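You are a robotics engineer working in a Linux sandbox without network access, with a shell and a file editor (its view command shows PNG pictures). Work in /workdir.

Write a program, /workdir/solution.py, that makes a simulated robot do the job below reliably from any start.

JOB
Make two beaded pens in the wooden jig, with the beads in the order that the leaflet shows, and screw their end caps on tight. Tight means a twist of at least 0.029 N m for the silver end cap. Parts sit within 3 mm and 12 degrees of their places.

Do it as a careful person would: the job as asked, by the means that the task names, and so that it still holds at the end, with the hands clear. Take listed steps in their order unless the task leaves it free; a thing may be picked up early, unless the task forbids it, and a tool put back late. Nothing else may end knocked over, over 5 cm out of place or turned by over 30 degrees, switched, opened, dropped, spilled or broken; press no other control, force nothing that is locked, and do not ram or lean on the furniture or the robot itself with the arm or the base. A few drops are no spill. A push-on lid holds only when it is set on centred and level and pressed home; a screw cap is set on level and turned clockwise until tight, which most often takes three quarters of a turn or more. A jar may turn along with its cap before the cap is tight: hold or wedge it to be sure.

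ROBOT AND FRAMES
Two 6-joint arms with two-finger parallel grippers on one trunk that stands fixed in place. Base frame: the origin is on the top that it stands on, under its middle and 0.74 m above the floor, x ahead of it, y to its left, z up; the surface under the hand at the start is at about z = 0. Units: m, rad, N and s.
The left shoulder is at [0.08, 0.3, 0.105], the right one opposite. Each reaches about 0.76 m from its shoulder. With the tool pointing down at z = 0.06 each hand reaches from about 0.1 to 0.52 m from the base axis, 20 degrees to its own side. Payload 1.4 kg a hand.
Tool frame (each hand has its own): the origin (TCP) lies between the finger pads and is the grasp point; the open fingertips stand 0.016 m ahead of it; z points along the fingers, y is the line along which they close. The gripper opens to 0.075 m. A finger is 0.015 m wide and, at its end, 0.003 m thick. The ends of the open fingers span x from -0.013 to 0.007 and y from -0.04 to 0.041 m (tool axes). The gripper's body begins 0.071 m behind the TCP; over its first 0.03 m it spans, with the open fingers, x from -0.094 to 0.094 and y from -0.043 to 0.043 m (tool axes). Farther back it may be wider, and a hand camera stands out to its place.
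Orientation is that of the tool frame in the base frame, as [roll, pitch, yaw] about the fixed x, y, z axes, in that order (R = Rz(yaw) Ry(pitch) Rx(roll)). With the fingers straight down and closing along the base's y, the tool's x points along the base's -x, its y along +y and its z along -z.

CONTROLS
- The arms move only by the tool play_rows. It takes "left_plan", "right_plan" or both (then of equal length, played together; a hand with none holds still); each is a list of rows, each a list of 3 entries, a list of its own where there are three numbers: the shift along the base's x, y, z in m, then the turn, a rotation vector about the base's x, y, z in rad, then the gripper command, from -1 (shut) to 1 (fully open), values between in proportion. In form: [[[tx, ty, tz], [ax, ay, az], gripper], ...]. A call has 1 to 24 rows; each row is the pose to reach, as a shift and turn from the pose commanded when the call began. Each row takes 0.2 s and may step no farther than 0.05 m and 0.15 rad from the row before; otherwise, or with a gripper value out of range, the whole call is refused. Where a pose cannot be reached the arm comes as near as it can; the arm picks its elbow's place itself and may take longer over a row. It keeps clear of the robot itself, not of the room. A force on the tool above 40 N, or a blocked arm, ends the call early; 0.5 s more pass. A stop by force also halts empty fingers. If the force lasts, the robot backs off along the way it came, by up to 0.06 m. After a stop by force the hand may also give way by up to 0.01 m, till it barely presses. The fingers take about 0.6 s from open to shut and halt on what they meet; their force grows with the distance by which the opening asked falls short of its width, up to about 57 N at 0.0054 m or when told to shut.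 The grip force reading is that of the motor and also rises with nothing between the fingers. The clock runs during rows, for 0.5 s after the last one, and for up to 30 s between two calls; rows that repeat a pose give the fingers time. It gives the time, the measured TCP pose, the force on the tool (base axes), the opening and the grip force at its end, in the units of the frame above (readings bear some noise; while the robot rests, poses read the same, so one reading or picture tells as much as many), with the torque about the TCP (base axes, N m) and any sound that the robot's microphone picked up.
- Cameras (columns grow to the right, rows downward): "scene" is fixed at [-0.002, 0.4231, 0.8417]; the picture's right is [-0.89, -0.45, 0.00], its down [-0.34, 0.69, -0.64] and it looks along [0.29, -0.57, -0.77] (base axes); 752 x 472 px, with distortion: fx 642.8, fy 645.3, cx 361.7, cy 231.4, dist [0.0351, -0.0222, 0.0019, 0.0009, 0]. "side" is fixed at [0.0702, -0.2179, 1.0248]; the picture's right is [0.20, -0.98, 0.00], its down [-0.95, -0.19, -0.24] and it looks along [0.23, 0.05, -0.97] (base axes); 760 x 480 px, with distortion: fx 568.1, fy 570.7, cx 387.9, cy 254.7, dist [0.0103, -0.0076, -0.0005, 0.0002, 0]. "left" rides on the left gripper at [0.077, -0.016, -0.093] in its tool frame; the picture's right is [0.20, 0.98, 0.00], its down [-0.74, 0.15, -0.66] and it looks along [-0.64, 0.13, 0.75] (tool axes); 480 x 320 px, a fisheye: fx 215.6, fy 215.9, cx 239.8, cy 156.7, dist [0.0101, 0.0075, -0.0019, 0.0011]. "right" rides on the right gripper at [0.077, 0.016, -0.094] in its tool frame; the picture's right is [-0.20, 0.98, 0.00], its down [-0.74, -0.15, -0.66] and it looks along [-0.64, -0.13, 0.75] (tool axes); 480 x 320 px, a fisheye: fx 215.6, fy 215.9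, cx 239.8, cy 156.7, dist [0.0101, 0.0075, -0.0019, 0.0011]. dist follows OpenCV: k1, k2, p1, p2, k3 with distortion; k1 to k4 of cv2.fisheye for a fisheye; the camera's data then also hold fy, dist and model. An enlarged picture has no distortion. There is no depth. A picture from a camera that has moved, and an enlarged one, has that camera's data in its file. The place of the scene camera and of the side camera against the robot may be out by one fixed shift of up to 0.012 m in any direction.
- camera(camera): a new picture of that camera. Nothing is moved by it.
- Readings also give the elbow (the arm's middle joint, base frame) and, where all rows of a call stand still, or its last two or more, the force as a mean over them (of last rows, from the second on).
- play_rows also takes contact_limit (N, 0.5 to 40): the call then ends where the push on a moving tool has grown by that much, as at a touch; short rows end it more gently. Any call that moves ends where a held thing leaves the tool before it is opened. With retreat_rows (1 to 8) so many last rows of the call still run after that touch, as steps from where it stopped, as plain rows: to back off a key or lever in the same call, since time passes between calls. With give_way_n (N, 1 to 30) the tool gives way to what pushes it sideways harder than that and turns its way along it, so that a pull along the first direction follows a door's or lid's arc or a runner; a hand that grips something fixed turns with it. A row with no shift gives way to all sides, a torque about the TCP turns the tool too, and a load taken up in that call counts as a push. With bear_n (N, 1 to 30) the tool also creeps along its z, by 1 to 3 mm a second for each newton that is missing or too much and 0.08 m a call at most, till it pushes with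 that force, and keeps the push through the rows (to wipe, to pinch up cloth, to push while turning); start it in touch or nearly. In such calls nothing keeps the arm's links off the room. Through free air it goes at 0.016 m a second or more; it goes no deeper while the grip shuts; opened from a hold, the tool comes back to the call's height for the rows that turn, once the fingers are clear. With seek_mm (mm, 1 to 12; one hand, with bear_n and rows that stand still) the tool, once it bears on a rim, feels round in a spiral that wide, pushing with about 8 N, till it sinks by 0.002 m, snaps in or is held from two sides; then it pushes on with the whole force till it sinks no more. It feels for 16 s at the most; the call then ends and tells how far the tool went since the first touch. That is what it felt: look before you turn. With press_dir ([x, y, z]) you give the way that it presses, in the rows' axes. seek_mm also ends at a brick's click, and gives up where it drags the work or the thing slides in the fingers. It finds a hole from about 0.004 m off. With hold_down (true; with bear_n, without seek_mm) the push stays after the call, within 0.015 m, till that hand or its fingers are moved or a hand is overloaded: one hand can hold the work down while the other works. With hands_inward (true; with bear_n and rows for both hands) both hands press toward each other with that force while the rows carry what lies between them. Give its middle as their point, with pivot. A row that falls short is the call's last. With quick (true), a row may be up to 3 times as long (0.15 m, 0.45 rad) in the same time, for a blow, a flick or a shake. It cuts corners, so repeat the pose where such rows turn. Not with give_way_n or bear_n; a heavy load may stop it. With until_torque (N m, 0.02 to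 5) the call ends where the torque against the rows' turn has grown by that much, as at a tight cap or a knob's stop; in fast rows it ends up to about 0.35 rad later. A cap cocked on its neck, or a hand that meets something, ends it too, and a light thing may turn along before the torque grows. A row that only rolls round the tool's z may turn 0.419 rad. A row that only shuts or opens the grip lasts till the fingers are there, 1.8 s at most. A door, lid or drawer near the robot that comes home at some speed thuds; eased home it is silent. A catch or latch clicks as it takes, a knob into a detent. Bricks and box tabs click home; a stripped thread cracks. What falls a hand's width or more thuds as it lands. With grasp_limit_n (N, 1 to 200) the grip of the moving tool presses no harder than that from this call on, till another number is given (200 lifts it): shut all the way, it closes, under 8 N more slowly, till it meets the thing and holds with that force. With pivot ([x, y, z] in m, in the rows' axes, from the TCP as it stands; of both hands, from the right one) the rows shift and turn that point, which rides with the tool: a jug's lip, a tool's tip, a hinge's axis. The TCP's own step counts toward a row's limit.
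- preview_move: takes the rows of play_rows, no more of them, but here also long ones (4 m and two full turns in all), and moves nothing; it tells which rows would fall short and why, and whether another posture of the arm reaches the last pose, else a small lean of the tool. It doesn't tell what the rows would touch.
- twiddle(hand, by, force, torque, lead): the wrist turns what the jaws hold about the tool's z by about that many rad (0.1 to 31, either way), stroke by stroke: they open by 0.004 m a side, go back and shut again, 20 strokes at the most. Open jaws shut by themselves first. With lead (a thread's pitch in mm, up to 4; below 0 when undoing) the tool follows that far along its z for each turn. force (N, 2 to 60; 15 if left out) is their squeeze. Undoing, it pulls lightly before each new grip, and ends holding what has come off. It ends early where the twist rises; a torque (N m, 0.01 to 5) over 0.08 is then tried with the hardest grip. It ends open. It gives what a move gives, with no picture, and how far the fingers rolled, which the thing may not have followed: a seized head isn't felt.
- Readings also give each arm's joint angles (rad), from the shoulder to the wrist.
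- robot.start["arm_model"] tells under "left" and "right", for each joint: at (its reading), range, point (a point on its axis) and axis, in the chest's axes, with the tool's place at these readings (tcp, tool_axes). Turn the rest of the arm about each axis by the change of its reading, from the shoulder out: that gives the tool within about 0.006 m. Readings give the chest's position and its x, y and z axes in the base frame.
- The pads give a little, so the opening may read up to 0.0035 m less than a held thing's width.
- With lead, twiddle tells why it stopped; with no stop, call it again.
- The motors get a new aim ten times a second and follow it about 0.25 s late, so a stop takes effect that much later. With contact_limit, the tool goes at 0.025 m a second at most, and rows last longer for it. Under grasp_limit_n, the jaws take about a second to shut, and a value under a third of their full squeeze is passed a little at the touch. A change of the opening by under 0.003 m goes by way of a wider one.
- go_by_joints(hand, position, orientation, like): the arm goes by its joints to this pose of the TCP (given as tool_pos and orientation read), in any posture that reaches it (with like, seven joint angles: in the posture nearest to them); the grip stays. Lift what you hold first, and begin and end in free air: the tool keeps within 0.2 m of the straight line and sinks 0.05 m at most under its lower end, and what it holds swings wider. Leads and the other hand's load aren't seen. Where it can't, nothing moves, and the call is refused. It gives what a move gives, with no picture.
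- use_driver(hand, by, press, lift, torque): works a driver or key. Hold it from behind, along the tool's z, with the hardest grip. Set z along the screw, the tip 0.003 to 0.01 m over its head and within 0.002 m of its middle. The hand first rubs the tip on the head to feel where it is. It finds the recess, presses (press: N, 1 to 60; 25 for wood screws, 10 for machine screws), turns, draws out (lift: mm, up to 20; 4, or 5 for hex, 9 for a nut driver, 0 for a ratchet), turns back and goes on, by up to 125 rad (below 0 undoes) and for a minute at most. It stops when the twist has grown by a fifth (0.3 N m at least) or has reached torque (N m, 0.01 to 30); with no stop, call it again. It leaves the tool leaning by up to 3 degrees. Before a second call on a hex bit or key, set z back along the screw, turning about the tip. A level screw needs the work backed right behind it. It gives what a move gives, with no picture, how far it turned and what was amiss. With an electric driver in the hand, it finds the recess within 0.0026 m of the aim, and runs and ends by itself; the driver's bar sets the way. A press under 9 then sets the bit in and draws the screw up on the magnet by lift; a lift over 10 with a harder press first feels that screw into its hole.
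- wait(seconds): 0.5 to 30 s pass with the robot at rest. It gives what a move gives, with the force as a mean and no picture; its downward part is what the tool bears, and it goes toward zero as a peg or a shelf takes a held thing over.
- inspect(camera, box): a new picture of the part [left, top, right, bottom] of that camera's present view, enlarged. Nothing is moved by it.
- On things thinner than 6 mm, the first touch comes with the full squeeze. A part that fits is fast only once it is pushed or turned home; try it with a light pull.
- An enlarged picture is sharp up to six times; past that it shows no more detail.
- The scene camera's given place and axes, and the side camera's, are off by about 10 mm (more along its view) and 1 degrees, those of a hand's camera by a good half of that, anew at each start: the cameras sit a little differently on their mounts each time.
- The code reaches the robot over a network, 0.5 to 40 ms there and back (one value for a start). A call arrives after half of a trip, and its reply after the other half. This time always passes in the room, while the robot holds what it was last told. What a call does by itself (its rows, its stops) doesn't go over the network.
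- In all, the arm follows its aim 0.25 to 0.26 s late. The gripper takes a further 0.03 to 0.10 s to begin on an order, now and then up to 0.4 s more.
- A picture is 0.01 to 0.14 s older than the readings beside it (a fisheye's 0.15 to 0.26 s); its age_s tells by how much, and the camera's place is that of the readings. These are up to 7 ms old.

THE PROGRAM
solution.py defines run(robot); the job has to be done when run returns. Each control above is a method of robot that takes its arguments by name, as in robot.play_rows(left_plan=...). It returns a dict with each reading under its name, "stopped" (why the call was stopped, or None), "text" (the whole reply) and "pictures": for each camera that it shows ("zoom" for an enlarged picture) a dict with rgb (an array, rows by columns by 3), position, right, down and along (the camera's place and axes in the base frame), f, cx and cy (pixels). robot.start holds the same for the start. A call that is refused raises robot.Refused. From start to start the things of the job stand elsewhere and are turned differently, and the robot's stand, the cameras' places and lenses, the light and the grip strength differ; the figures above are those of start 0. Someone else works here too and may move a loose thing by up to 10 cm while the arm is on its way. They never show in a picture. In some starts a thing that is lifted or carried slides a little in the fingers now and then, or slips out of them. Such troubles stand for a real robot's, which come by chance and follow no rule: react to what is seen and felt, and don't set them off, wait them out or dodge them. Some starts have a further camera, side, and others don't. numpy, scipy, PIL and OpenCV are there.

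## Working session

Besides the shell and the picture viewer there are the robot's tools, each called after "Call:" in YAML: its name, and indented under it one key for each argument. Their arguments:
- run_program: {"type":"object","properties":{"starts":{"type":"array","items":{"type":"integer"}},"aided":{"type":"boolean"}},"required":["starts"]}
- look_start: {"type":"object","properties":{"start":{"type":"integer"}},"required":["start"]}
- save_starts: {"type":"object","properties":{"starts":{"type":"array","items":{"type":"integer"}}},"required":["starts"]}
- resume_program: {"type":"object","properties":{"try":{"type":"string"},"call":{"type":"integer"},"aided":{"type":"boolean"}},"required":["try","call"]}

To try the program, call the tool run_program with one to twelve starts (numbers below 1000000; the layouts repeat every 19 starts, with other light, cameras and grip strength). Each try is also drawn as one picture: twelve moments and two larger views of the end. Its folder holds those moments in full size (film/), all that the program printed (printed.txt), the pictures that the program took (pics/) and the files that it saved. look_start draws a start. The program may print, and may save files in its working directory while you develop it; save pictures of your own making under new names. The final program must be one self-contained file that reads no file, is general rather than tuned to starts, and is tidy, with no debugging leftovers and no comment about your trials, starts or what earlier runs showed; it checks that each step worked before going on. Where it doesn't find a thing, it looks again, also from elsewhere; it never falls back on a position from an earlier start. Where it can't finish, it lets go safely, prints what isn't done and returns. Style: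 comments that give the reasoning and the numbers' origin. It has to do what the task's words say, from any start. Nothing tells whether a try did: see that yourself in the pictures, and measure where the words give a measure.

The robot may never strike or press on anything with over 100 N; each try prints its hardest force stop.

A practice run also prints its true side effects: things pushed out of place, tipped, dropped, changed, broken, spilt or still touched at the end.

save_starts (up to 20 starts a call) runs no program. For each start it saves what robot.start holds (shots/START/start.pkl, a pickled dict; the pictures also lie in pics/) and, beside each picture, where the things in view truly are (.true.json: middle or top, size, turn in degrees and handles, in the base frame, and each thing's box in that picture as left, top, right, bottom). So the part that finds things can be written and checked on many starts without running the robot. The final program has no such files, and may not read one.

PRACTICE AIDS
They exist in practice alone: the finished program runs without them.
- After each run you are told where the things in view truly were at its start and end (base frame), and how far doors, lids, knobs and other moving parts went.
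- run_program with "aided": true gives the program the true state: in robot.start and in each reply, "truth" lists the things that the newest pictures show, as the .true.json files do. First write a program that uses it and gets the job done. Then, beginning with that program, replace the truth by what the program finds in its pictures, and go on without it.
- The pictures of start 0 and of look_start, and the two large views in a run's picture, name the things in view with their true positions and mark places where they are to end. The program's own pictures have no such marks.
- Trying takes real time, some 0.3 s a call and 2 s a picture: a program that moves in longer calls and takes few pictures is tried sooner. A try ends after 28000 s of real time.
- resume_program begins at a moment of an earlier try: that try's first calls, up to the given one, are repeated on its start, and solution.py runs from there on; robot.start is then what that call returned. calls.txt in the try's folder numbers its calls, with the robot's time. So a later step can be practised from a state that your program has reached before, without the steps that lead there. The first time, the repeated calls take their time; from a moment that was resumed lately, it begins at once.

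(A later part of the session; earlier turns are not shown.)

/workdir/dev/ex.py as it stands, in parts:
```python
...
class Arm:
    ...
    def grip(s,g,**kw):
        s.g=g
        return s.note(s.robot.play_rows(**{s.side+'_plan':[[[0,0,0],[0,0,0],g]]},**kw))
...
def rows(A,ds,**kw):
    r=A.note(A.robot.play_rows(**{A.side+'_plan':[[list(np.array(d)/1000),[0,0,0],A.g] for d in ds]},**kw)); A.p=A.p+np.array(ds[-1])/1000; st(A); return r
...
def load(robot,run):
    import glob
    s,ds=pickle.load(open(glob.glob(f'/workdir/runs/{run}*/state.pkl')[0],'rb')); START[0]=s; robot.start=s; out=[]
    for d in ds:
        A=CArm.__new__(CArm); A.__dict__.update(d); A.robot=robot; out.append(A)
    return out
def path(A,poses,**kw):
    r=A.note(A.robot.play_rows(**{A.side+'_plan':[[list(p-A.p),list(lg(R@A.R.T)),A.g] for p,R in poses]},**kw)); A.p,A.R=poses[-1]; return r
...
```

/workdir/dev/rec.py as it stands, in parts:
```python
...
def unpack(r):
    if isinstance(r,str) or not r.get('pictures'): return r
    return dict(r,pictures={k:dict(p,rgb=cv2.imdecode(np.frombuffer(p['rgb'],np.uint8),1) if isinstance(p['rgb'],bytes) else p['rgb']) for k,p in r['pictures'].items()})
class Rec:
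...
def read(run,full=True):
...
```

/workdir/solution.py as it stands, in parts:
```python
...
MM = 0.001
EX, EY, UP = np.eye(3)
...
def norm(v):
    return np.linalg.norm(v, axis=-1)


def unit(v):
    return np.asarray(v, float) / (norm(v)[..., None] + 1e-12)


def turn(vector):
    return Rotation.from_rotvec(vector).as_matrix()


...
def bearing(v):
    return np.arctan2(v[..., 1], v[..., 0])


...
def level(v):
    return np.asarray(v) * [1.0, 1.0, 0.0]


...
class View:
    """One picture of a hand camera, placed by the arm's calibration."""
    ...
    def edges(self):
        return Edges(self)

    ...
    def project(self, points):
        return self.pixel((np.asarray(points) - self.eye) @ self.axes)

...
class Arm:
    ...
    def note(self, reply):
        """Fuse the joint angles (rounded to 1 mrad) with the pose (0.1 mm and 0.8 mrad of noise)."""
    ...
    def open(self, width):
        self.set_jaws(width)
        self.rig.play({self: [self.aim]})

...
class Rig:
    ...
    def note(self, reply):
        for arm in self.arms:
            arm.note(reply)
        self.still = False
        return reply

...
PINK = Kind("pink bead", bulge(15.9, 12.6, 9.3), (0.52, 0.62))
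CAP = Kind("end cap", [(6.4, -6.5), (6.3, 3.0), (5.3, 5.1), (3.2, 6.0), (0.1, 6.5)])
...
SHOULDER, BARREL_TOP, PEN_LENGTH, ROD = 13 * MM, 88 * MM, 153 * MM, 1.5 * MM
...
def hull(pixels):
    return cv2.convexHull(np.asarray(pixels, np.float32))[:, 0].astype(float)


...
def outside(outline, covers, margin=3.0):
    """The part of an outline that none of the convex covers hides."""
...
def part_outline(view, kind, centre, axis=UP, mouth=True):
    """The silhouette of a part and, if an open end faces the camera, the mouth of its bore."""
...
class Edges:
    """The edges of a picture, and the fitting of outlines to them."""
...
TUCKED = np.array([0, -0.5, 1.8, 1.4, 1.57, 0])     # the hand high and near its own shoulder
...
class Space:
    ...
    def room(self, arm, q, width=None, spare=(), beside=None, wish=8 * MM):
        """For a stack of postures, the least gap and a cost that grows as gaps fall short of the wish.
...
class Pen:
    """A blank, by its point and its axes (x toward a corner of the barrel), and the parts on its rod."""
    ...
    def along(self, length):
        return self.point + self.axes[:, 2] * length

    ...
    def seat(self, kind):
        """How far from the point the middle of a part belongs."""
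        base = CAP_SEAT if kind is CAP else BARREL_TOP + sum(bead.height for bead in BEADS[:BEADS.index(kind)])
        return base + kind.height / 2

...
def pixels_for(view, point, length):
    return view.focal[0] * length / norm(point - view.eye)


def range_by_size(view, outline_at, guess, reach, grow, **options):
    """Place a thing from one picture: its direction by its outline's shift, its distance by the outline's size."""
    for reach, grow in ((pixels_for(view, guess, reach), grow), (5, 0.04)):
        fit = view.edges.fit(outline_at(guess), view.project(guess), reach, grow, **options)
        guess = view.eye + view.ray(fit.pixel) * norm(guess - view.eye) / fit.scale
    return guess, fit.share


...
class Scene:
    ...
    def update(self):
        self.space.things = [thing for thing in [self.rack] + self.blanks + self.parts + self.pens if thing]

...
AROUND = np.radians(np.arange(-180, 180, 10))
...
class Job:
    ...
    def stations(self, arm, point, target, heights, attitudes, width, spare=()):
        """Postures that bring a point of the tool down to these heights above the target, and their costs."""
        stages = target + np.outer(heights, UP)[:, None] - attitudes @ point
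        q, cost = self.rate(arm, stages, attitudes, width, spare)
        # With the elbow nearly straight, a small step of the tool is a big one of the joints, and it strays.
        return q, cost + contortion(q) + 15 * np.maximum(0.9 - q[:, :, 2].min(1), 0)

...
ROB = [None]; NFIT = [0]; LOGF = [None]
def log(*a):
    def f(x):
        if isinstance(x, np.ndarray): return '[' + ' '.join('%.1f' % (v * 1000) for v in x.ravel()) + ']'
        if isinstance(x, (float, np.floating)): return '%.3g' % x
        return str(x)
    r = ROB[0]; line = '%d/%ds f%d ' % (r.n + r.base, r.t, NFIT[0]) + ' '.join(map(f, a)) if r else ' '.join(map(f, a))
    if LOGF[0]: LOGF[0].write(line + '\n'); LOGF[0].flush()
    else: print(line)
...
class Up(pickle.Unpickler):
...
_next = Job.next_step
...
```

View /workdir/tmp/m.png

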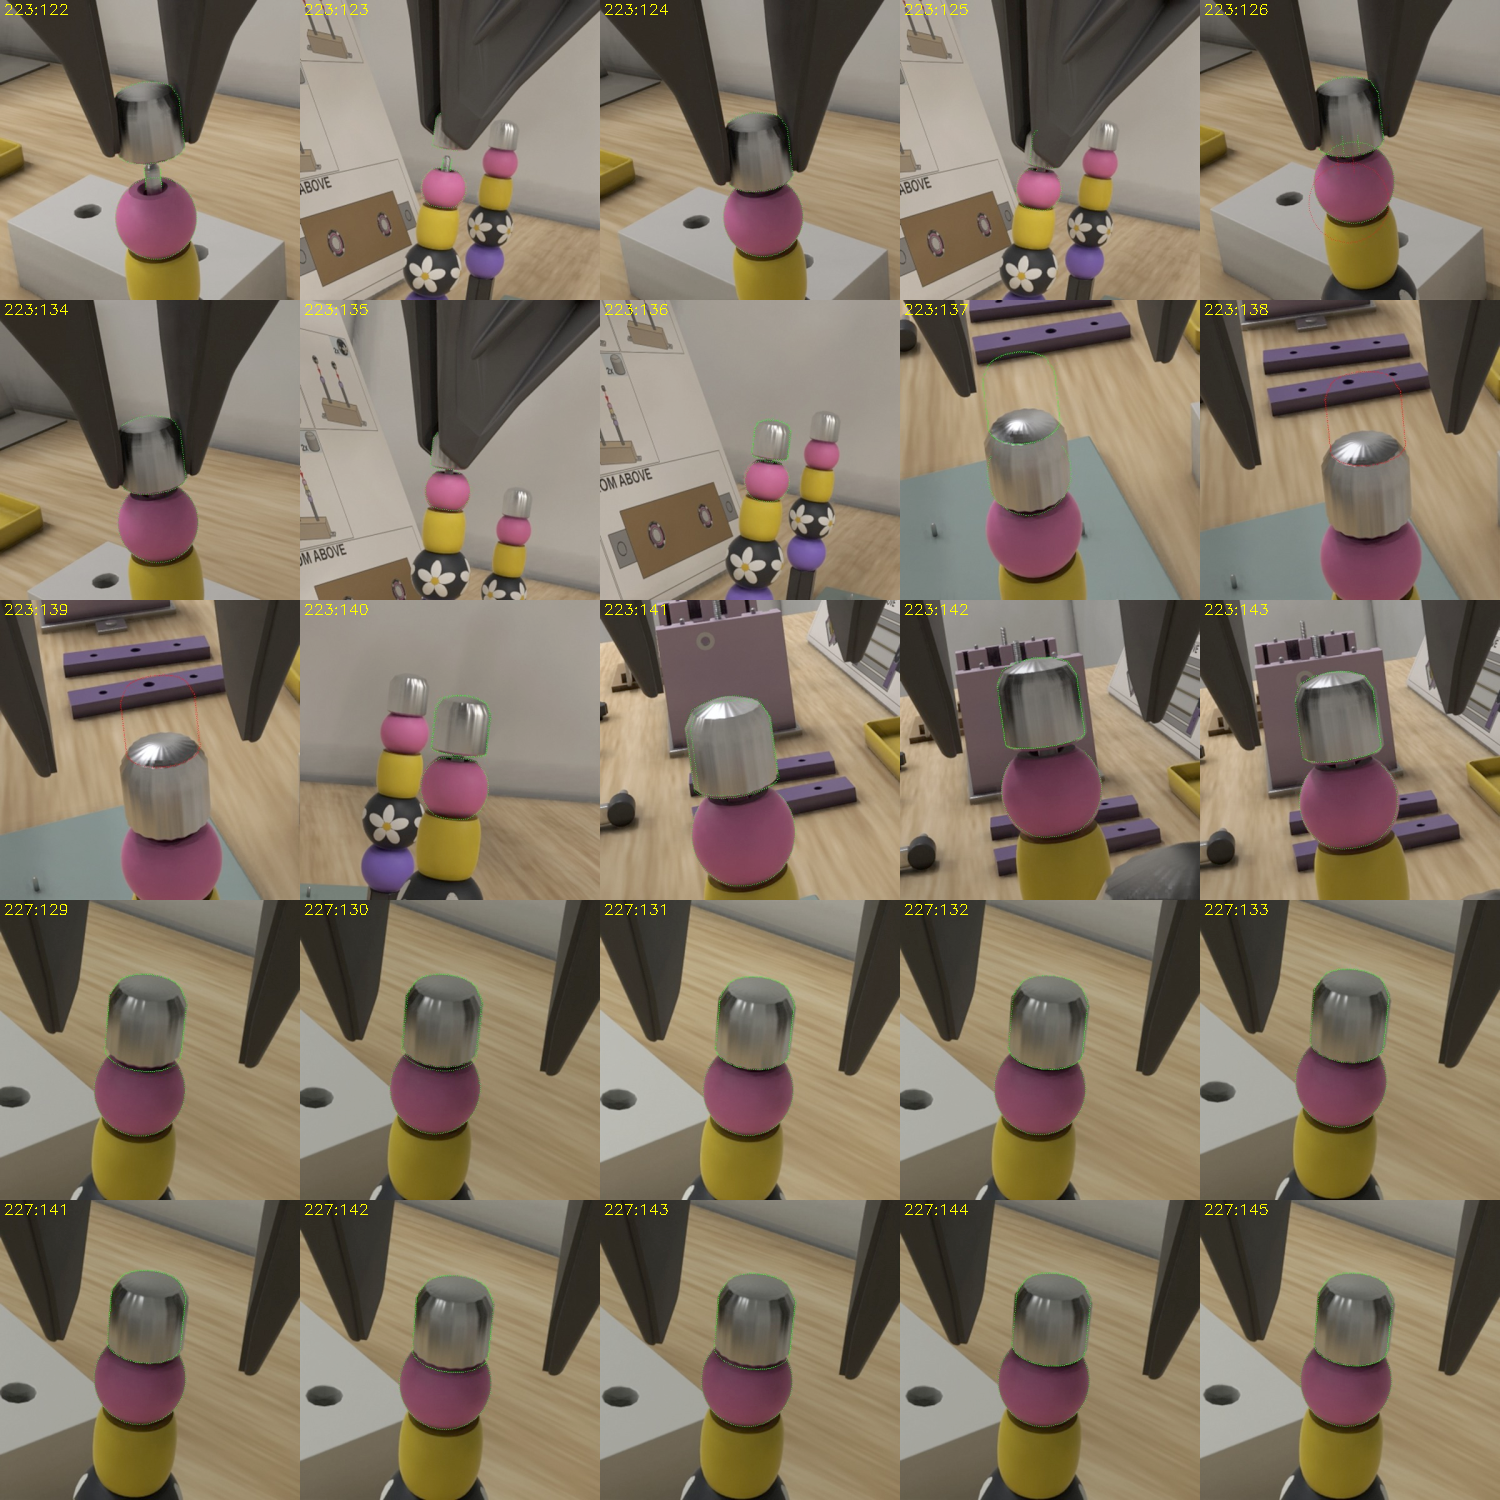

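```bash
cd /workdir && cat src/h_y_fit.py src/c_shape.py
```

```text
# ---------------------------------------------------------------- fitting things together

LEAN = 0.15                 # puts a blank's lowest corner 1 mm below the middle of its shoulder
BY_CORNERS = 10.8 * MM      # the opening reads 10 mm on a blank's flats and over 11 mm on its corners


class Seating:
    """Puts a blank into a hole of the jig. `arms` are the one that holds it and the one that watches.

    Its shoulder has only 0.4 mm of play, which is less than the arm can hit, and it would just stand on the rim.
    So it leans away from the hand, and its lowest corner is hooked into the hole while the cone bears on
    the near side. Pushed ahead, that corner runs into the hole's own, which centres the blank.
    """

    # Paths of the shoulder in mm ahead, to the left and up. Pressing down bends the soft wrist
    # ahead by 0.8 mm for each mm, which they allow for.
    HOOK = [(0, 0, 9), (0, 0, 5), (-3, 0, 2), (-4, 0, -1), (-5, 0, -2)]
    PUSH = [(-3, 0, -4), (0, 0, -4), (1, 0, -4)]
    WIGGLE = [(1, 3, -4), (1, 6, -4), (1, 6, -4), (1, 0, -4), (1, -6, -4), (1, -6, -4), (1, 0, -4)]

    def __init__(self, arms, grip, hole, yaw):
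        self.arms, self.arm, self.grip, self.hole = arms, grip.arm, grip, hole
        ahead = yaw + np.round((bearing(grip.place()[1][:, 0]) - yaw) / (np.pi / 3)) * np.pi / 3
        self.axes = turn(UP * ahead)
        self.blank = Track(self.outline, grow=0.04, swing=0.2, dark=True)
        self.mouth = Track(lambda view, centre: hole_outline(view, centre, yaw), rise=0.3, dark=True)

    def shoulder(self):
        point, axes = self.grip.place()
        return point + axes[:, 2] * SHOULDER

    def outline(self, view, shoulder):
        axes, sunk = self.grip.place()[1], max(self.hole[2] + 2 * MM - self.shoulder()[2], 0)
        point = shoulder - axes[:, 2] * SHOULDER
        outline = barrel_outline(view, point, axes, SHOULDER + sunk, 0.052, (not sunk, False))
        return outside(outline, self.grip.covers(view))

    def measure(self, reach):
        """See how the blank sits in the fingers, in which it turns at a push of 2 N, and where the hole is."""
        views = [arm.zoom(self.hole + 0.022 * UP, 0.036) for arm in self.arms]
        axes, above = self.grip.place()[1], self.shoulder()[2] > self.hole[2] + 8 * MM
        seen = self.blank.find(views, self.shoulder(), reach)
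        axis = self.blank.axis(views, seen, axes[:, 2])
        rim = self.mouth.find(views, self.hole, min(reach, 8 * MM)) if above else self.hole
        log("pen", self.blank.share, self.mouth.share, seen - rim, seen - self.shoulder(), axis - axes[:, 2])
        if self.blank.share < 0.45 or self.mouth.share < 0.35:
            self.arms[1].barred.append(self.arms[1].q)
            raise Trouble("the blank and its hole are not seen well enough")
        if not above:
            seen = seen + axis * (axis @ (self.shoulder() - seen))
        self.hole, self.grip.axes = rim, self.arm.pose()[1].T @ frame_about(axis, axes[:, 0])
        self.grip.seen_at(seen - axis * SHOULDER)

    def move(self, path, lean, pace=4 * MM):
        """Take the shoulder to a place or along a path. Returns how high it then is (mm)."""
        point = self.grip.point + self.grip.axes[:, 2] * SHOULDER
        R, places = self.axes @ turn(EY * lean) @ self.grip.axes.T, self.hole + np.array(path) @ self.axes.T * MM
        if places.ndim == 1:
            self.arm.line(places, R, point, pace)
        else:
            self.arm.follow(self.arm.postures(places - R @ point, [R] * len(path), self.arm.q)[0])
        self.arm.rig.settle()
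        log("move", (self.shoulder() - self.hole) @ self.axes) if np.min(path) < 0 else None
        return (self.shoulder() - self.hole)[2] / MM

    def hook_in(self):
        """Whether the shoulder has gone into the hole; leaning, it jams 2 to 4 mm deep."""
        self.move((0, 0, 17), LEAN)
        if self.move(self.HOOK, LEAN) > 3:
            return False
        return self.move(self.PUSH, LEAN) < -2 or self.move(self.WIGGLE, LEAN) < -1.5

    def push_home(self):
        """Stand the blank up and, if its shoulder is seen to be inside the rim, lower it. Whether it went down."""
        if self.move((-3, 0, -8), 0, 3 * MM) > -2.7:
            return False
        self.measure(6 * MM)
        if norm(level(self.shoulder() - self.hole)) > 3 * MM:
            return False
        self.move((0, 0, -8), 0)
        return self.move((0, 0, (SEAT + SHOULDER - JIG_SIZE[2]) / MM), 0, 3 * MM) < -15

    def work_in(self):
        """Measure, hook in and push home; where it sticks, lift it clear and begin again."""
        self.move((0, 0, 28), LEAN, 6 * MM)
        self.measure(14 * MM)
        for _ in range(4):
            self.move((0, 0, 17), LEAN)
            self.measure(6 * MM)
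            if self.hook_in() and self.push_home():
                return
            self.arm.shift((self.hole[2] + 17 * MM - self.shoulder()[2]) * UP, pace=4 * MM)
        if self.grip.width > BY_CORNERS:
            # It may have rolled between the pads, so the next try takes its corners to be 20 degrees farther on.
            self.grip.axes = self.grip.axes @ turn(-UP * np.pi / 9)
        raise Trouble("the blank does not go into the jig")


class Threading:
    """Puts a bead or a cap onto a rod. `arms` are the one that holds it and the one that watches.

    The chamfer of a bore finds the rod from about 1.3 mm off. The polished rod mirrors what is round it and
    is faint by itself, so it is sought together with the bead or the barrel under it.
    """

    def __init__(self, arms, grip, pen):
        self.arms, self.arm, self.grip, self.kind, self.pen = arms, grip.arm, grip, grip.kind, copy.copy(pen)
        self.tip, self.free = pen.along(PEN_LENGTH), PEN_LENGTH - pen.filled()
        self.held = Track(self.held_outline, grow=0.03)
        self.stack = Track(self.stack_outline, grow=0.015, swing=0.05)
        self.rod = Track(self.tip_outline)

    def held_outline(self, view, mouth):
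        axis = self.grip.place()[1][:, 2]
        return outside(part_outline(view, self.kind, mouth + axis * self.kind.height / 2, axis), self.grip.covers(view))

    def stack_outline(self, view, tip):
        rod = rod_outline(view, tip, self.pen.axes[:, 2], self.free)
        return self.in_sight(view, np.r_[rod, self.pen.outline(view, UNDER[self.kind], tip)])

    def tip_outline(self, view, tip):
        return self.in_sight(view, rod_outline(view, tip, self.pen.axes[:, 2], min(self.free, 0.03)))

    def in_sight(self, view, outline):
        """What the part and the fingers leave to be seen of an outline."""
        mouth, axes = self.grip.place()
        body = mouth + self.held.strays[view.arm] + (self.kind.body + UP * self.kind.height / 2) @ axes.T
        return outside(outline, [hull(view.project(body))] + self.grip.covers(view))

    def measure(self, *reaches):
        """See where the part sits in the fingers and where the rod's tip is."""
        span = self.free / 2 + 0.025
        views = [arm.zoom(self.tip + (0.03 - span) * UP, span) for arm in self.arms]
        before = self.grip.point
        for reach in reaches:
            self.grip.seen_at(self.held.find(views, self.grip.place()[0], reach))
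            tip = self.stack.find(views, self.tip, reach)
            if min(self.held.share, self.stack.share) > 0.4:
                break
        if min(self.held.share, self.stack.share) < 0.3:
            log("unseen", self.held.share, self.stack.share)
            self.grip.point = before
            raise Trouble(f"the {self.kind.name} and the rod are not seen well enough")
        if self.free > 0.025:
            self.pen.axes = frame_about(self.stack.axis(views, tip, self.pen.axes[:, 2]), self.pen.axes[:, 0])
        # A bead sits up to 0.5 mm off the middle of the rod.
        self.rod.strays = dict(self.stack.strays)
        aside = level(self.rod.find(views, tip, 0.7 * MM) - tip)
        self.tip = tip + aside * (self.rod.share > 0.4 and norm(aside) < 1 * MM)
        log("rod", self.held.share, self.stack.share, self.rod.share, self.gap, aside, self.grip.point, self.tip, self.stack.strays[self.arm])

    @property
    def gap(self):
        """From the rod's tip to the part's mouth."""
        return self.grip.place()[0] - self.tip

    @property
    def is_on(self):
        """A cap comes to rest 3 mm below the tip, a bead goes on; standing on the tip, neither gets below 1 mm."""
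        return self.gap[2] < (-1.8 if self.kind is CAP else -2.8) * MM and norm(level(self.gap)) < 2 * MM

    def line_up(self):
        """Bring the mouth over the tip, where a dip of the shoulder leads onto it.

        A step may overshoot onto the rod. A cap is then caught by the thread, and raising it would draw the pen out.
        """
        for _ in range(4):
            slope = self.arm.dip_line(self.grip.point)[0]
            self.arm.nudge(self.grip.point, self.tip - 3 * MM * slope, 0.4 * MM, 1 * MM)
            self.measure(2.5 * MM, 10 * MM)
            if self.is_on or norm(level(self.gap + self.gap[2] * slope)) < 0.7 * MM < self.gap[2]:
                return

    def work_on(self):
        """Line up and dip till the part is seen to be on the rod; after a miss, lift it clear and begin again."""
        self.arm.line(self.tip + 12 * MM * UP, point=self.grip.point)
        self.measure(10 * MM, 14 * MM)
        for _ in range(4):
            self.line_up()
            self.arm.dip(self.grip.point, max(self.gap[2] + (6 if self.kind is CAP else 7.5) * MM, 1 * MM))
            self.measure(6 * MM, 10 * MM)
            log("dip", self.gap)
            if self.is_on:
                return
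            self.arm.dip(self.grip.point, min(self.gap[2], 0) - 7 * MM)
        raise Trouble(f"the {self.kind.name} does not go onto the rod")


# ---------------------------------------------------------------- shapes and their outlines

def ring(radius, height, count=48):
    angle = np.arange(count) * 2 * np.pi / count
    return np.column_stack([radius * np.cos(angle), radius * np.sin(angle), np.full(count, height)])


class Kind:
    """A kind of small part: a body of revolution about its bore, measured in pictures (mm)."""

    def __init__(self, name, profile, colour=None):
        self.name, self.colour = name, colour
        profile = np.array(profile) * MM
        self.body = np.concatenate([ring(r, z) for r, z in profile])
        self.radius, self.height = profile[:, 0].max(), np.ptp(profile[:, 1])


def bulge(diameter, height, end):
    """Profile of a bead whose side is an arc from end face to end face."""
    sag = (diameter - end) / 2
    arc = (height ** 2 / 4 + sag ** 2) / (2 * sag)
    return [(diameter / 2 - arc + np.sqrt(arc ** 2 - z ** 2), z) for z in np.linspace(-height / 2, height / 2, 13)]


# Colours are log(red / green) and log(blue / green) less those of the table, which cancels a camera's cast.
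GREY, BOARD = (-0.12, 0.24), (-0.28, 0.24)
PURPLE = Kind("purple bead", bulge(18, 14.8, 9.2), (0.08, 0.95))
DAISY = Kind("daisy bead", bulge(20.9, 17.8, 10.3))
YELLOW = Kind("yellow bead", bulge(15, 14.1, 12.6), (0.02, -0.85))
PINK = Kind("pink bead", bulge(15.9, 12.6, 9.3), (0.52, 0.62))
CAP = Kind("end cap", [(6.4, -6.5), (6.3, 3.0), (5.3, 5.1), (3.2, 6.0), (0.1, 6.5)])
BEADS = (PURPLE, DAISY, YELLOW, PINK)       # the leaflet's order, from the barrel up
UNDER = dict(zip(BEADS + (CAP,), (None,) + BEADS))
BORE, CHAMFER = 2 * MM, 1.0 * MM            # a bore's radius, and how far down its straight part begins

# A blank from its point up: a cone, a six-sided barrel 11 mm across the flats, and the rod for the beads.
SHOULDER, BARREL_TOP, PEN_LENGTH, ROD = 13 * MM, 88 * MM, 153 * MM, 1.5 * MM
BARREL_MIDDLE = (SHOULDER + BARREL_TOP) / 2
FLAT, BARREL, HOLE = 5.5 * MM, 6.2 * MM, 6.8 * MM       # from the axis to a flat, a corner, and a hole's corner
CAP_SEAT = 150 * MM                         # where the mouth of a loose cap rests on the thread
SEAT = 5 * MM                               # the height of the point in the rack and in the jig

# A finger as two convex pieces, in tool axes, with y counted outward from the face of its pad.
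PAD_CORNER = np.array([7, 0, 15]) * MM
FINGER_TIP = np.array([(7, 0, 15), (-4.5, 0, 15), (-20, 0, -2), (7, 0, -12), (7, 1, 15.6), (7, 2.2, 16),
                       (7, 3.3, 15.4), (-4.5, 2.3, 15.4), (7, 9, -12), (-24, 4, -6)]) * MM
FINGER_ROOT = np.array([(7, 0, -12), (7, 9, -12), (-20, 0, -2), (-24, 4, -6), (-53, 0, -36), (-53, 12, -36),
                        (7, 0, -60), (7, 38, -50), (-100, 0, -58), (-100, 20, -58)]) * MM


def on_finger(points, side, width):
    return points * [1, side, 1] + EY * side * width / 2


def hull(pixels):
    return cv2.convexHull(np.asarray(pixels, np.float32))[:, 0].astype(float)


def trace(corners, closed=True, step=3.0):
    """An outline: rows of x, y and the normal, evenly along a line; outward for a hull."""
    corners = np.r_[corners, corners[:1]] if closed else corners
    legs = np.diff(corners, axis=0)
    run = np.r_[0, np.cumsum(norm(legs))]
    at = np.arange(step / 2, run[-1], step)
    leg = np.searchsorted(run, at) - 1
    along = unit(legs[leg])
    return np.c_[corners[leg] + along * (at - run[leg])[:, None], along[:, 1], -along[:, 0]]


def outside(outline, covers, margin=3.0):
    """The part of an outline that none of the convex covers hides."""
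    for corners in covers:
        along = unit(np.roll(corners, -1, 0) - corners)
        normal = np.c_[along[:, 1], -along[:, 0]]
        outline = outline[(outline[:, :2] @ normal.T - (corners * normal).sum(1)).max(1) > margin]
    return outline


def finger_covers(view, tcp, tool, width, sides=(-1, 1)):
    return [hull(view.project(tcp + on_finger(piece, side, width) @ tool.T))
            for side in sides for piece in (FINGER_TIP, FINGER_ROOT)]


def part_outline(view, kind, centre, axis=UP, mouth=True):
    """The silhouette of a part and, if an open end faces the camera, the mouth of its bore."""
    axes = frame_about(axis)
    outline = trace(hull(view.project(centre + kind.body @ axes.T)))
    facing = unit(view.eye - centre) @ axis
    if mouth and (facing < -0.25 or facing > 0.25 and kind is not CAP):
        circle = ring(BORE, np.sign(facing) * (kind.height / 2 - CHAMFER))
        outline = np.r_[outline, trace(hull(view.project(centre + circle @ axes.T)))]
    return outline


def shaft_outline(view, low, high, ends=(False, False)):
    """The two sides of a prism between two rings of points, and those of its ends that are free."""
    rings = [view.project(points) for points in (low, high)]
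    middles = [pixels.mean(0) for pixels in rings]
    outline = trace(hull(np.concatenate(rings)))
    along = outline[:, 2:] @ unit(middles[1] - middles[0])
    return outline[(np.abs(along) < 0.12) | (along < 0) & ends[0] | (along > 0) & ends[1]]


Fit = namedtuple("Fit", "pixel scale turn share")


class Edges:
    """The edges of a picture, and the fitting of outlines to them."""

    BINS = 16
    FAINT = 0.008       # a relative slope of brightness (per px) a little above the wood's grain

    def __init__(self, view):
        self.view = view
        image = cv2.GaussianBlur(view.rgb.astype(np.float32), (0, 0), 1.4)
        light = cv2.blur(image, (41, 41)) + 20
        gx, gy = (cv2.Sobel(image, -1, *order, scale=1 / 8) / light for order in ((1, 0), (0, 1)))
        a, b = (gx * gx - gy * gy).mean(2), 2 * (gx * gy).mean(2)
        slope, angle = np.sqrt(np.hypot(a, b)), np.arctan2(b, a) / 2
        normal = np.dstack([np.cos(angle), np.sin(angle)])
        normal *= np.where(normal[..., 0] * gx.sum(2) + normal[..., 1] * gy.sum(2) < 0, -1, 1)[..., None]
        grid = view.grid
        ahead, behind = view.sample(slope, grid + normal), view.sample(slope, grid - normal)
        crest = (slope > ahead) & (slope >= behind) & (slope > self.FAINT / 2)
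        slope, ahead, behind = slope[crest], ahead[crest], behind[crest]
        self.cells, self.normals = grid[crest], normal[crest]
        self.points = self.cells + self.normals * ((ahead - behind) / (4 * slope - 2 * ahead - 2 * behind))[:, None]
        self.weights = slope ** 2 / (slope ** 2 + self.FAINT ** 2)
        self.tree = cKDTree(np.c_[self.points, 6 * self.normals])
        self.maps = {}

    def map(self, index, dark):
        """How near each pixel is to an edge with the given normal."""
        key = (index % (self.BINS if dark else self.BINS // 2), dark)
        if key not in self.maps:
            agree = self.normals @ heading(index * 2 * np.pi / self.BINS)[:2]
            image = np.zeros(self.view.size[::-1], np.float32)
            image[self.cells[:, 1], self.cells[:, 0]] = \
                self.weights * np.clip(((agree if dark else np.abs(agree)) - 0.88) / 0.07, 0, 1)
            self.maps[key] = cv2.GaussianBlur(cv2.dilate(image, np.ones((3, 3))), (0, 0), 0.9)
        return self.maps[key]

    def votes(self, outline, reach, dark):
        """The share of the outline that lies on edges, for each shift up to reach."""
        total = np.zeros((2 * reach + 1, 2 * reach + 1), np.float32)
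        bins = np.round(bearing(outline[:, 2:]) * self.BINS / (2 * np.pi)).astype(int)
        for (x, y), index in zip(np.round(outline[:, :2]).astype(int) - reach, bins):
            patch = self.map(index, dark)[max(y, 0):max(y + len(total), 0), max(x, 0):max(x + len(total), 0)]
            total[max(-y, 0):, max(-x, 0):][:patch.shape[0], :patch.shape[1]] += patch
        return total / len(outline)

    def nearest(self, outline, dark):
        """For each point of an outline, how far along its normal the nearest like edge is, and its weight."""
        found = [self.tree.query(outline * [1, 1, 6 * sign, 6 * sign]) for sign in ((1,) if dark else (1, -1))]
        index = np.choose(np.argmin([f[0] for f in found], 0), [f[1] for f in found])
        gap = self.points[index] - outline[:, :2]
        agree = np.abs((self.normals[index] * outline[:, 2:]).sum(1))
        return (gap * outline[:, 2:]).sum(1), self.weights[index] * (agree > 0.9) * (norm(gap) < 4)

    def fit(self, outline, anchor, reach, grow=0.0, swing=0.0, dark=False):
        """Shift the outline onto the edges, scaling and turning it about the anchor within grow and swing.

        With dark, the inside has to be the darker side. Returns the anchor's new place, the scale,
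        the turn, and the share of the outline that was found (0 to 1).
        """
        outline = outline[self.view.holds(outline[:, :2], 3)]
        if len(outline) < 8 or len(self.points) < 8:
            return Fit(anchor, 1.0, 0.0, 0.0)
        spot, normal = (outline[:, :2] - anchor) @ [1, 1j], outline[:, 2:] @ [1, 1j]
        extent, reach = np.abs(spot).max(), int(reach)

        def placed(shift, warp):
            rows = np.c_[spot * np.exp(warp) + shift, normal * np.exp(1j * warp.imag)]
            return rows.view(float) + np.r_[anchor, 0, 0]

        def tried(limit):
            return np.linspace(-limit, limit, 1 + 2 * int(limit * extent / 3 + 0.7)) * (limit * extent > 0.9)

        lure = 1 - 0.12 * (np.hypot(*np.mgrid[-reach:reach + 1, -reach:reach + 1]) / reach) ** 2
        best = -1
        for option in (tried(grow)[:, None] + 1j * tried(swing)).ravel():
            votes = self.votes(placed(0, option)[::1 + len(spot) // 150], reach, dark) * lure
            if votes.max() > best:
                y, x = np.unravel_index(votes.argmax(), votes.shape)
                best, warp, shift = votes.max(), option, x - reach + 1j * (y - reach)
        firmness = np.diag([0.05, 0.05, 1 / (grow + 1e-5) ** 2, 1 / (swing + 1e-5) ** 2])
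        for slack in (2.0, 1.5, 1.0, 0.8, 0.8):
            now = placed(shift, warp)
            gap, weight = self.nearest(now, dark)
            weight = weight / (1 + (gap / slack) ** 2)
            lever = spot * np.conj(normal)
            J = np.c_[now[:, 2:], lever.real, -lever.imag]
            step = np.linalg.solve(J.T * weight @ J + firmness,
                                   J.T @ (weight * gap) - firmness @ [0, 0, warp.real, warp.imag])
            shift, warp = shift + step[0] + 1j * step[1], warp + step[2] + 1j * step[3]
        gap, weight = self.nearest(placed(shift, warp), dark)
        return Fit(anchor + [shift.real, shift.imag], np.exp(warp.real), warp.imag,
                   np.mean(weight * np.exp(-(gap / 1.5) ** 2)))
```

```bash
cd /workdir && cat dev/off.py; cat dev/rec.py; cat dev/sub.py; nproc; free -g; du -sh runs
```

```text
"""offline replay: off.py RUN [ck number]"""
import sys,os,glob; sys.path[:0]=['/workdir/dev','/workdir']
os.system('rm -f /workdir/tmp/fit/*')
import solution as S
from rec import *
run=sys.argv[1]; r=Rec(None,run); ck=None
base=int(open(f'/workdir/runs/{run}/log.txt').readline().split('/')[0]); S.CK=''
if len(sys.argv)>2:
    ck=f'{run}/ck{int(sys.argv[2]):04d}.pkl'; r.n=int(sys.argv[2])-base
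S.run(r,ck)
"""dev only: record / replay of robot calls"""
import pickle,glob,os,cv2,numpy as np
class Refused(Exception): pass
def pack(r):
    if isinstance(r,str) or not r.get('pictures'): return r
    return dict(r,pictures={k:dict(p,rgb=cv2.imencode('.png',p['rgb'])[1].tobytes()) for k,p in r['pictures'].items()})
def unpack(r):
    if isinstance(r,str) or not r.get('pictures'): return r
    return dict(r,pictures={k:dict(p,rgb=cv2.imdecode(np.frombuffer(p['rgb'],np.uint8),1) if isinstance(p['rgb'],bytes) else p['rgb']) for k,p in r['pictures'].items()})
class Rec:
    def __init__(s,robot,run=None,upto=0):
        s.robot=robot; s.t=0; s.n=0; s.old=[]; s.upto=upto; s.f=None; s.k=0
        s.Refused=robot.Refused if robot else Refused
        if run:
            s.old=read(run,False); s.start=unpack(s.old.pop(0))
        else: s.start=robot.start
        if robot: s.put(pack(s.start))
    def put(s,x):
        if s.f is None or s.f.tell()>30e6: s.f=open('log%02d.pkl'%s.k,'wb'); s.k+=1
        pickle.dump(x,s.f); s.f.flush()
    def __getattr__(s,name):
        def call(**kw):
            n=s.n
            if s.old and (n<s.upto or not s.robot):
                if n>=len(s.old): raise EOFError('log ends')
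                nm,k0,p=s.old[n]; r=unpack(p)
                if nm!=name: raise EOFError(f'replay diverged at {n}: {nm} vs {name}')
            else:
                try: r=getattr(s.robot,name)(**kw)
                except s.Refused as e: r=str(e)
                p=pack(r)
            s.n+=1
            if s.robot: s.put((name,kw,p))
            if isinstance(r,str): raise s.Refused(r)
            s.t=r.get('time',s.t)
            return r
        return call
def read(run,full=True):
    out=[]
    for fn in sorted(glob.glob(f'/workdir/runs/{run}/log*.pkl')):
        f=open(fn,'rb')
        while True:
            try: out.append(pickle.load(f))
            except (EOFError,pickle.UnpicklingError): break
    return [unpack(out[0])]+[(n,k,unpack(r)) for n,k,r in out[1:]] if full else out
def sub(f,a,b):
    s=open('/workdir/src/'+f).read(); assert s.count(a)==1,(f,a[:60],s.count(a)); open('/workdir/src/'+f,'w').write(s.replace(a,b))
def between(f,a,z,b):
    """replace from marker a up to (not including) marker z"""
    s=open('/workdir/src/'+f).read(); assert s.count(a)==1,(f,a,s.count(a)); i=s.index(a); j=s.index(z,i+1) if z else len(s)
    open('/workdir/src/'+f,'w').write(s[:i]+b+s[j:])
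2
               total        used        free      shared  buff/cache   available
Mem:               3           0           2           0           1           3
Swap:              0           0           0
24G	runs
```

```bash
cd /workdir && cp -r src tmp/src_old6 && cat > tmp/np.py <<'E'
import sys; sys.path[:0]=['/workdir/dev','/workdir']
import solution as S, numpy as np
from solution import *
from rec import *
run,n=sys.argv[1],int(sys.argv[2])
r=Rec(None,run); r.n=n; S.ROB[0]=r; r.base=0
job=S.Up(open(f'/workdir/runs/{run}/ck{n:04d}.pkl','rb')).load()
step,(grip,pen)=S._next(job)
arm=grip.arm; tip=pen.along(PEN_LENGTH)
print(arm.side,'tip',tip,[p.point for p in job.scene.pens],'axis in tool',grip.axes[:,2],grip.point, 'barred',len(arm.barred))
attitudes = turn(np.outer(AROUND, UP)) @ grip.axes.T
st,costs=job.stations(arm, grip.point, tip, (25 * MM, 3 * MM), attitudes, grip.width + 0.01, [pen])
for R,q,c in zip(attitudes,st,costs):
    if np.isfinite(c): print('yaw %.0f tilt %.2f cost %.1f'%(np.degrees(bearing(R[:,1])-np.pi/2),np.arcsin(-R[2,0]),c),q[1].round(2), job.space.room(arm,q,grip.width+0.01,[pen],beside=TUCKED))
E
python3 tmp/np.py 064_start227 360; python3 tmp/np.py 064_start227 270; python3 tmp/np.py 064_start224 424; grep -n TROUBLE runs/064_start225/log.txt
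```

```text
125:428/392s f87 TROUBLE no posture serves both hands at the jig 
127:428/392s f87 TROUBLE no posture serves both hands at the jig /workdir/tmp/np.py:7: DeprecationWarning: Pickle, copy, and deepcopy support will be removed from itertools in Python 3.14.
  job=S.Up(open(f'/workdir/runs/{run}/ck{n:04d}.pkl','rb')).load()
Traceback (most recent call last):
  File "/workdir/tmp/np.py", line 8, in <module>
    step,(grip,pen)=S._next(job)
         ^^^^^^^^^^
ValueError: not enough values to unpack (expected 2, got 1)
/workdir/tmp/np.py:7: DeprecationWarning: Pickle, copy, and deepcopy support will be removed from itertools in Python 3.14.
  job=S.Up(open(f'/workdir/runs/{run}/ck{n:04d}.pkl','rb')).load()
Traceback (most recent call last):
  File "/workdir/tmp/np.py", line 8, in <module>
    step,(grip,pen)=S._next(job)
         ^^^^^^^^^^
ValueError: not enough values to unpack (expected 2, got 1)
/workdir/tmp/np.py:7: DeprecationWarning: Pickle, copy, and deepcopy support will be removed from itertools in Python 3.14.
  job=S.Up(open(f'/workdir/runs/{run}/ck{n:04d}.pkl','rb')).load()
Traceback (most recent call last):
  File "/workdir/tmp/np.py", line 8, in <module>
    step,(grip,pen)=S._next(job)
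         ^^^^^^^^^^
ValueError: not enough values to unpack (expected 2, got 1)
```

```bash
cd /workdir && sed -i 's/^step,(grip,pen)=.*/grip=next(a.grip for a in job.rig.arms if a.grip); pen=min(job.scene.pens,key=lambda p:len(p.parts))/' tmp/np.py && export PYTHONWARNINGS=ignore; python3 tmp/np.py 064_start227 360; python3 tmp/np.py 064_start227 270; python3 tmp/np.py 064_start224 424;  python3 tmp/np.py 064_start225 428
```

```text
right tip [0.37524479 0.1025956  0.16061299] [array([0.37620419, 0.01914851, 0.00782747]), array([0.37618805, 0.09990094, 0.00763963])] axis in tool [-0.52861875 -0.00132254 -0.84885833] [6.65283374e-03 9.32388966e-06 1.71781378e-02] barred 0
right tip [0.37554094 0.10204157 0.16030059] [array([0.37620419, 0.01914851, 0.00736241]), array([0.37618805, 0.09990094, 0.00731693])] axis in tool [-0.5258901  -0.0097306  -0.85049687] [6.52709745e-03 8.66023755e-05 1.66890554e-02] barred 0
left tip [0.32747258 0.00304288 0.16016152] [array([ 0.32542808, -0.07897766,  0.00725514]), array([0.32553778, 0.00157358, 0.00718081])] axis in tool [-0.24880423 -0.0043086  -0.96854421] [3.09504582e-03 2.71441623e-05 1.86015045e-02] barred 0
left tip [0.37242682 0.04940258 0.16021649] [array([ 0.37144613, -0.02880383,  0.0073577 ]), array([0.37235516, 0.05047367, 0.00722026])] axis in tool [-0.25353767 -0.00254963 -0.96732215] [3.01351966e-03 1.60626791e-05 1.78298458e-02] barred 0
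```

```bash
cd /workdir && cat > tmp/capdata.py <<'E'
import sys,glob,os,pickle; sys.path[:0]=['/workdir/dev','/workdir']
import solution as S, numpy as np, cv2
from solution import *
from rec import *
os.makedirs('tmp/caps',exist_ok=True)
for d in sorted(glob.glob('runs/06[014]_*')):
    run=os.path.basename(d); lines=open(d+'/log.txt').read().splitlines()
    r=Rec(None,run); S.ROB[0]=r; r.base=0
    steps=[(int(l.split('/')[0]),i) for i,l in enumerate(lines) if ' STEP ' in l or l.endswith('END')]
    for (n,i),(m,j) in zip(steps,steps[1:]):
        if 'STEP screw' not in lines[i]: continue
        job=S.Up(open(f'{d}/ck{n:04d}.pkl','rb')).load()
        pen=next(p for p in job.scene.pens if CAP in p.parts and not p.tight)
        caps={int(l.split('/')[0]):l.split() for l in lines[i:j] if ' cap ' in l and 'TROUBLE' not in l}
        out=[]
        for k in range(n,m):
            nm,kw,p=r.old[k]
            if isinstance(p,str): continue
            if 'left_tool_pos' in p and nm not in('inspect','camera','preview_move'): job.rig.note(p)
            if nm=='inspect' and k+1 in caps:
                arm=job.rig.arms[kw['camera']=='right']; v=View(arm,unpack(p)['pictures']['zoom'])
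                out.append(dict(turns=float(caps[k+1][3]),old=float(caps[k+1][5]),png=p['pictures']['zoom']['rgb'],d={a:b for a,b in v.__dict__.items() if a not in('arm','rgb')},wood=arm.wood))
        pickle.dump((pen.point,pen.axes,out),open(f'tmp/caps/{run}_{n}.pkl','wb')); print(run,n,len(out),end='; ',flush=True)
E
export PYTHONWARNINGS=ignore; time python3 tmp/capdata.py
```

```text
060_start209 489 17; 060_start209 691 17; 060_start210 578 17; 060_start210 774 17; 060_start211 486 17; 060_start211 722 17; 060_start212 534 17; 060_start212 722 17; 060_start213 498 17; 060_start213 691 17; 060_start214 505 17; 060_start214 712 17; 061_start215 526 17; 061_start215 735 17; 061_start216 602 17; 061_start216 794 17; 061_start217 476 17; 061_start217 653 17; 061_start218 491 18; 061_start218 691 17; 061_start219 534 17; 061_start219 719 17; 061_start220 511 17; 061_start220 694 17; 061_start221 487 17; 061_start221 683 17; 064_start222 525 17; 064_start222 715 17; 064_start223 505 17; 064_start223 823 3; 064_start223 856 17; 064_start224 548 17; 064_start224 735 17; 064_start225 507 17; 064_start225 685 17; 064_start226 578 17; 064_start226 757 17; 064_start227 561 17; 064_start227 759 27; 
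real	0m17.653s
user	0m8.114s
sys	0m5.028s
```

```bash
cd /workdir && cat > tmp/capev.py <<'E'
import sys,glob,os,pickle; sys.path[:0]=['/workdir/dev','/workdir']
import solution as S, numpy as np, cv2
from solution import *
S.Edges.fit=S._fit
class A: pass
def load(f):
    point,axes,out=pickle.load(open(f,'rb')); pen=Pen(point,0); pen.axes=axes; vs=[]
    for o in out:
        v=View.__new__(View); v.__dict__.update(o['d']); v.rgb=cv2.imdecode(np.frombuffer(o['png'],np.uint8),1); v.arm=A(); v.arm.wood=o['wood']; vs.append((o['turns'],o['old'],v))
    return pen,vs
DROP=(CAP.height+PINK.height)/2
def bead_outline(view,below):
    return outside(part_outline(view,PINK,below,mouth=False),[hull(view.project(below+UP*DROP+CAP.body))])
def see(view,centre,reach,variants):
    both=lambda at: np.r_[part_outline(view,CAP,at+UP*(DROP+1*MM)),bead_outline(view,at)]
    fit=view.edges.fit(both(centre-UP*DROP),view.project(centre-UP*DROP),pixels_for(view,centre,reach),0.06)
    below=view.eye+view.ray(fit.pixel)*norm(centre-UP*DROP-view.eye)/fit.scale
    below,share=range_by_size(view,lambda at:bead_outline(view,at),below,2.5*MM,0.04)
    out=[]
    for lim in variants:
        cap=below+UP*(DROP+1*MM); o=part_outline(view,CAP,cap); up=unit(np.diff(view.project([cap,cap+0.01*UP]),axis=0)[0])
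        f=view.edges.fit(o[o[:,2:]@up>lim],view.project(cap),pixels_for(view,cap,2.5*MM))
        ray=view.ray(f.pixel); c=view.eye+ray*norm(level(below-view.eye))/norm(level(ray))
        out.append((c,(c[2]-below[2]-DROP)/MM,f.share))
    return below,share,out
if __name__=='__main__':
  res={}
  for f in sorted(glob.glob('tmp/caps/*.pkl')):
    pen,vs=load(f); centre=pen.along(pen.seat(CAP)); rows=[]
    for t,old,v in vs:
        below,share,out=see(v,centre,10*MM,(-2,-0.3))
        rows.append([t,old,out[0][1],out[1][1],share,out[0][2],out[1][2],*((out[0][0]-centre)/MM)]); centre=out[0][0]
    res[f]=rows=np.array(rows); t=rows[:,0]; model=-0.5*np.minimum(t,4.1)
    print(os.path.basename(f)[:-4],' '.join('%.2f/%.2f'%(np.std(rows[:,k]-model),np.ptp(rows[:,k]-model)) for k in(1,2,3)),'min shares',rows[:,4:7].min(0).round(2),'first',rows[0,7:].round(1),'max step',np.abs(rows[1:,7:]).max(0).round(1),flush=True)
  pickle.dump(res,open('tmp/capres.pkl','wb'))
E
export PYTHONWARNINGS=ignore; time python3 tmp/capev.py
```

```text
060_start209_489 0.05/0.24 0.62/2.50 0.41/1.02 min shares [0.72 0.49 0.56] first [-1.9 -1.1 -0.7] max step [0.7 2.8 1.7]
060_start209_691 0.27/1.09 0.16/0.57 0.12/0.38 min shares [0.88 0.5  0.65] first [ 0.6  0.8 -0.8] max step [0.9 1.9 0.6]
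060_start210_578 0.23/1.08 0.19/0.60 0.17/0.56 min shares [0.66 0.44 0.53] first [-0.6 -4.3  2.3] max step [1.7 2.7 2. ]
060_start210_774 0.50/1.49 0.16/0.71 0.08/0.24 min shares [0.81 0.47 0.49] first [-2.3 -1.  -1.4] max step [1.2 1.2 0.4]
060_start211_486 0.19/0.73 0.20/0.65 0.14/0.65 min shares [0.53 0.48 0.57] first [-0.8 -2.9 -0.4] max step [4.  3.2 0.9]
060_start211_722 0.34/1.18 0.18/0.73 0.08/0.24 min shares [0.76 0.47 0.63] first [-0.6 -0.1 -0.3] max step [2.  2.3 0.8]
060_start212_534 0.07/0.27 0.29/0.97 0.27/0.89 min shares [0.75 0.49 0.61] first [-1.3 -2.2  0.9] max step [1.4 3.6 1.9]
060_start212_722 0.20/0.98 0.16/0.50 0.08/0.25 min shares [0.79 0.47 0.62] first [-2.7  1.3 -0.4] max step [0.9 1.6 0.6]
060_start213_498 0.10/0.40 0.57/2.69 0.37/1.20 min shares [0.74 0.48 0.45] first [-2.6 -2.4  1.1] max step [0.7 3.5 2.9]
060_start213_691 0.19/0.88 0.10/0.31 0.09/0.30 min shares [0.8  0.51 0.59] first [-2.7 -2.6 -0. ] max step [0.9 1.2 0.6]
060_start214_505 0.31/1.39 0.50/2.27 0.35/1.00 min shares [0.68 0.49 0.54] first [-1.  -0.9 -1.4] max step [2.5 4.5 1.8]
060_start214_712 0.35/1.14 0.29/1.44 0.27/1.23 min shares [0.59 0.41 0.51] first [-4.8  1.9 -0.5] max step [8.2 3.5 2.2]
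061_start215_526 0.30/1.47 0.76/2.45 0.43/1.08 min shares [0.73 0.48 0.52] first [-0.1 -2.4 -0.3] max step [1.3 3.3 1.5]
061_start215_735 0.38/1.24 0.13/0.55 0.12/0.48 min shares [0.54 0.46 0.64] first [-1.6 -0.  -0.4] max step [3.  2.1 0.9]
061_start216_602 0.40/1.26 0.39/1.10 0.36/1.04 min shares [0.69 0.5  0.58] first [-1.1 -4.6 -0. ] max step [1.  4.4 1.3]
061_start216_794 0.34/1.02 0.17/0.68 0.05/0.17 min shares [0.78 0.48 0.62] first [-1.7 -0.3 -0.4] max step [1.9 1.5 1. ]
061_start217_476 0.33/1.27 0.46/1.09 0.42/1.01 min shares [0.77 0.55 0.57] first [-2.   0.1  0.1] max step [0.9 3.8 2. ]
061_start217_653 0.34/1.56 0.17/0.59 0.09/0.32 min shares [0.73 0.46 0.62] first [-2.   0.3  1.3] max step [1.6 1.7 1.6]
061_start218_491 0.40/1.26 0.39/1.13 0.42/1.20 min shares [0.75 0.47 0.53] first [-1.5 -2.8 -0.1] max step [1.7 4.8 1.9]
061_start218_691 0.48/1.23 0.13/0.55 0.04/0.15 min shares [0.7  0.44 0.58] first [-3.3 -0.7  0.1] max step [1.  1.3 0.8]
061_start219_534 0.35/1.22 0.23/1.03 0.22/0.97 min shares [0.78 0.52 0.57] first [-2.3 -4.6  0.1] max step [1.2 3.3 1.6]
061_start219_719 0.41/1.03 0.09/0.28 0.08/0.26 min shares [0.94 0.52 0.65] first [-3.6 -1.9  2. ] max step [1.7 0.7 0.9]
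061_start220_511 0.39/1.26 0.42/1.09 0.38/0.97 min shares [0.78 0.53 0.53] first [-1.7  1.2  0.2] max step [2.8 1.5 1.2]
061_start220_694 0.34/1.10 0.11/0.45 0.11/0.45 min shares [0.92 0.55 0.7 ] first [-4.3  0.8 -0. ] max step [1.6 3.  0.8]
061_start221_487 0.27/1.22 0.43/1.21 0.37/1.02 min shares [0.78 0.5  0.59] first [ 1.  -2.8  0.2] max step [1.2 2.6 1.9]
061_start221_683 0.18/0.61 0.20/0.75 0.19/0.72 min shares [0.9  0.45 0.6 ] first [ 0.1 -2.6  0.2] max step [1.9 1.  1.2]
064_start222_525 0.46/1.64 0.31/0.89 0.27/0.78 min shares [0.61 0.53 0.58] first [-0.1 -3.4 -2.5] max step [3.5 3.9 1.1]
064_start222_715 0.47/1.39 0.28/0.98 0.23/0.68 min shares [0.75 0.5  0.58] first [-0.8 -1.7  1.5] max step [2.4 1.6 1.1]
064_start223_505 0.24/1.01 0.22/0.71 0.13/0.36 min shares [0.85 0.43 0.54] first [-0.3  0.7 -2.1] max step [1.  0.8 0.7]
064_start223_823 0.00/0.00 0.07/0.15 0.05/0.11 min shares [0.9  0.48 0.48] first [-5.2 -8.2 -2. ] max step [1.5 0.8 0.5]
064_start223_856 0.36/1.67 0.19/0.53 0.14/0.51 min shares [0.61 0.57 0.5 ] first [ -4.4 -10.1  -2.3] max step [1.4 4.3 0.5]
064_start224_548 0.38/1.33 0.57/1.46 0.62/1.59 min shares [0.72 0.47 0.48] first [-1.7 -2.6  0.4] max step [1.2 4.7 3. ]
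064_start224_735 0.36/1.11 0.18/0.54 0.05/0.17 min shares [0.78 0.46 0.54] first [-3.3  1.1  0.6] max step [0.6 0.8 0.7]
064_start225_507 0.07/0.27 0.22/0.86 0.16/0.72 min shares [0.77 0.5  0.59] first [-2.9 -0.9  0.5] max step [1.8 2.7 1.8]
064_start225_685 0.38/1.34 0.23/0.74 0.06/0.26 min shares [0.77 0.49 0.48] first [-2.2 -0.5 -0.3] max step [1.6 2.1 0.7]
064_start226_578 0.36/1.58 0.22/0.99 0.21/0.97 min shares [0.69 0.49 0.53] first [-0.5 -0.9 -0.9] max step [0.8 2.1 1.6]
064_start226_757 0.41/1.23 0.12/0.35 0.08/0.32 min shares [0.69 0.43 0.61] first [-2.2 -0.7 -0.5] max step [1.3 2.4 0.7]
064_start227_561 0.56/2.17 0.27/0.87 0.09/0.28 min shares [0.8  0.46 0.5 ] first [-3.8  1.4  1.4] max step [1.6 1.9 0.7]
064_start227_759 0.41/1.43 0.17/0.95 0.12/0.37 min shares [0.86 0.49 0.68] first [-1.3 -1.4  1. ] max step [1.7 1.4 0.9]
real	1m37.536s
user	1m1.231s
sys	0m20.591s
```

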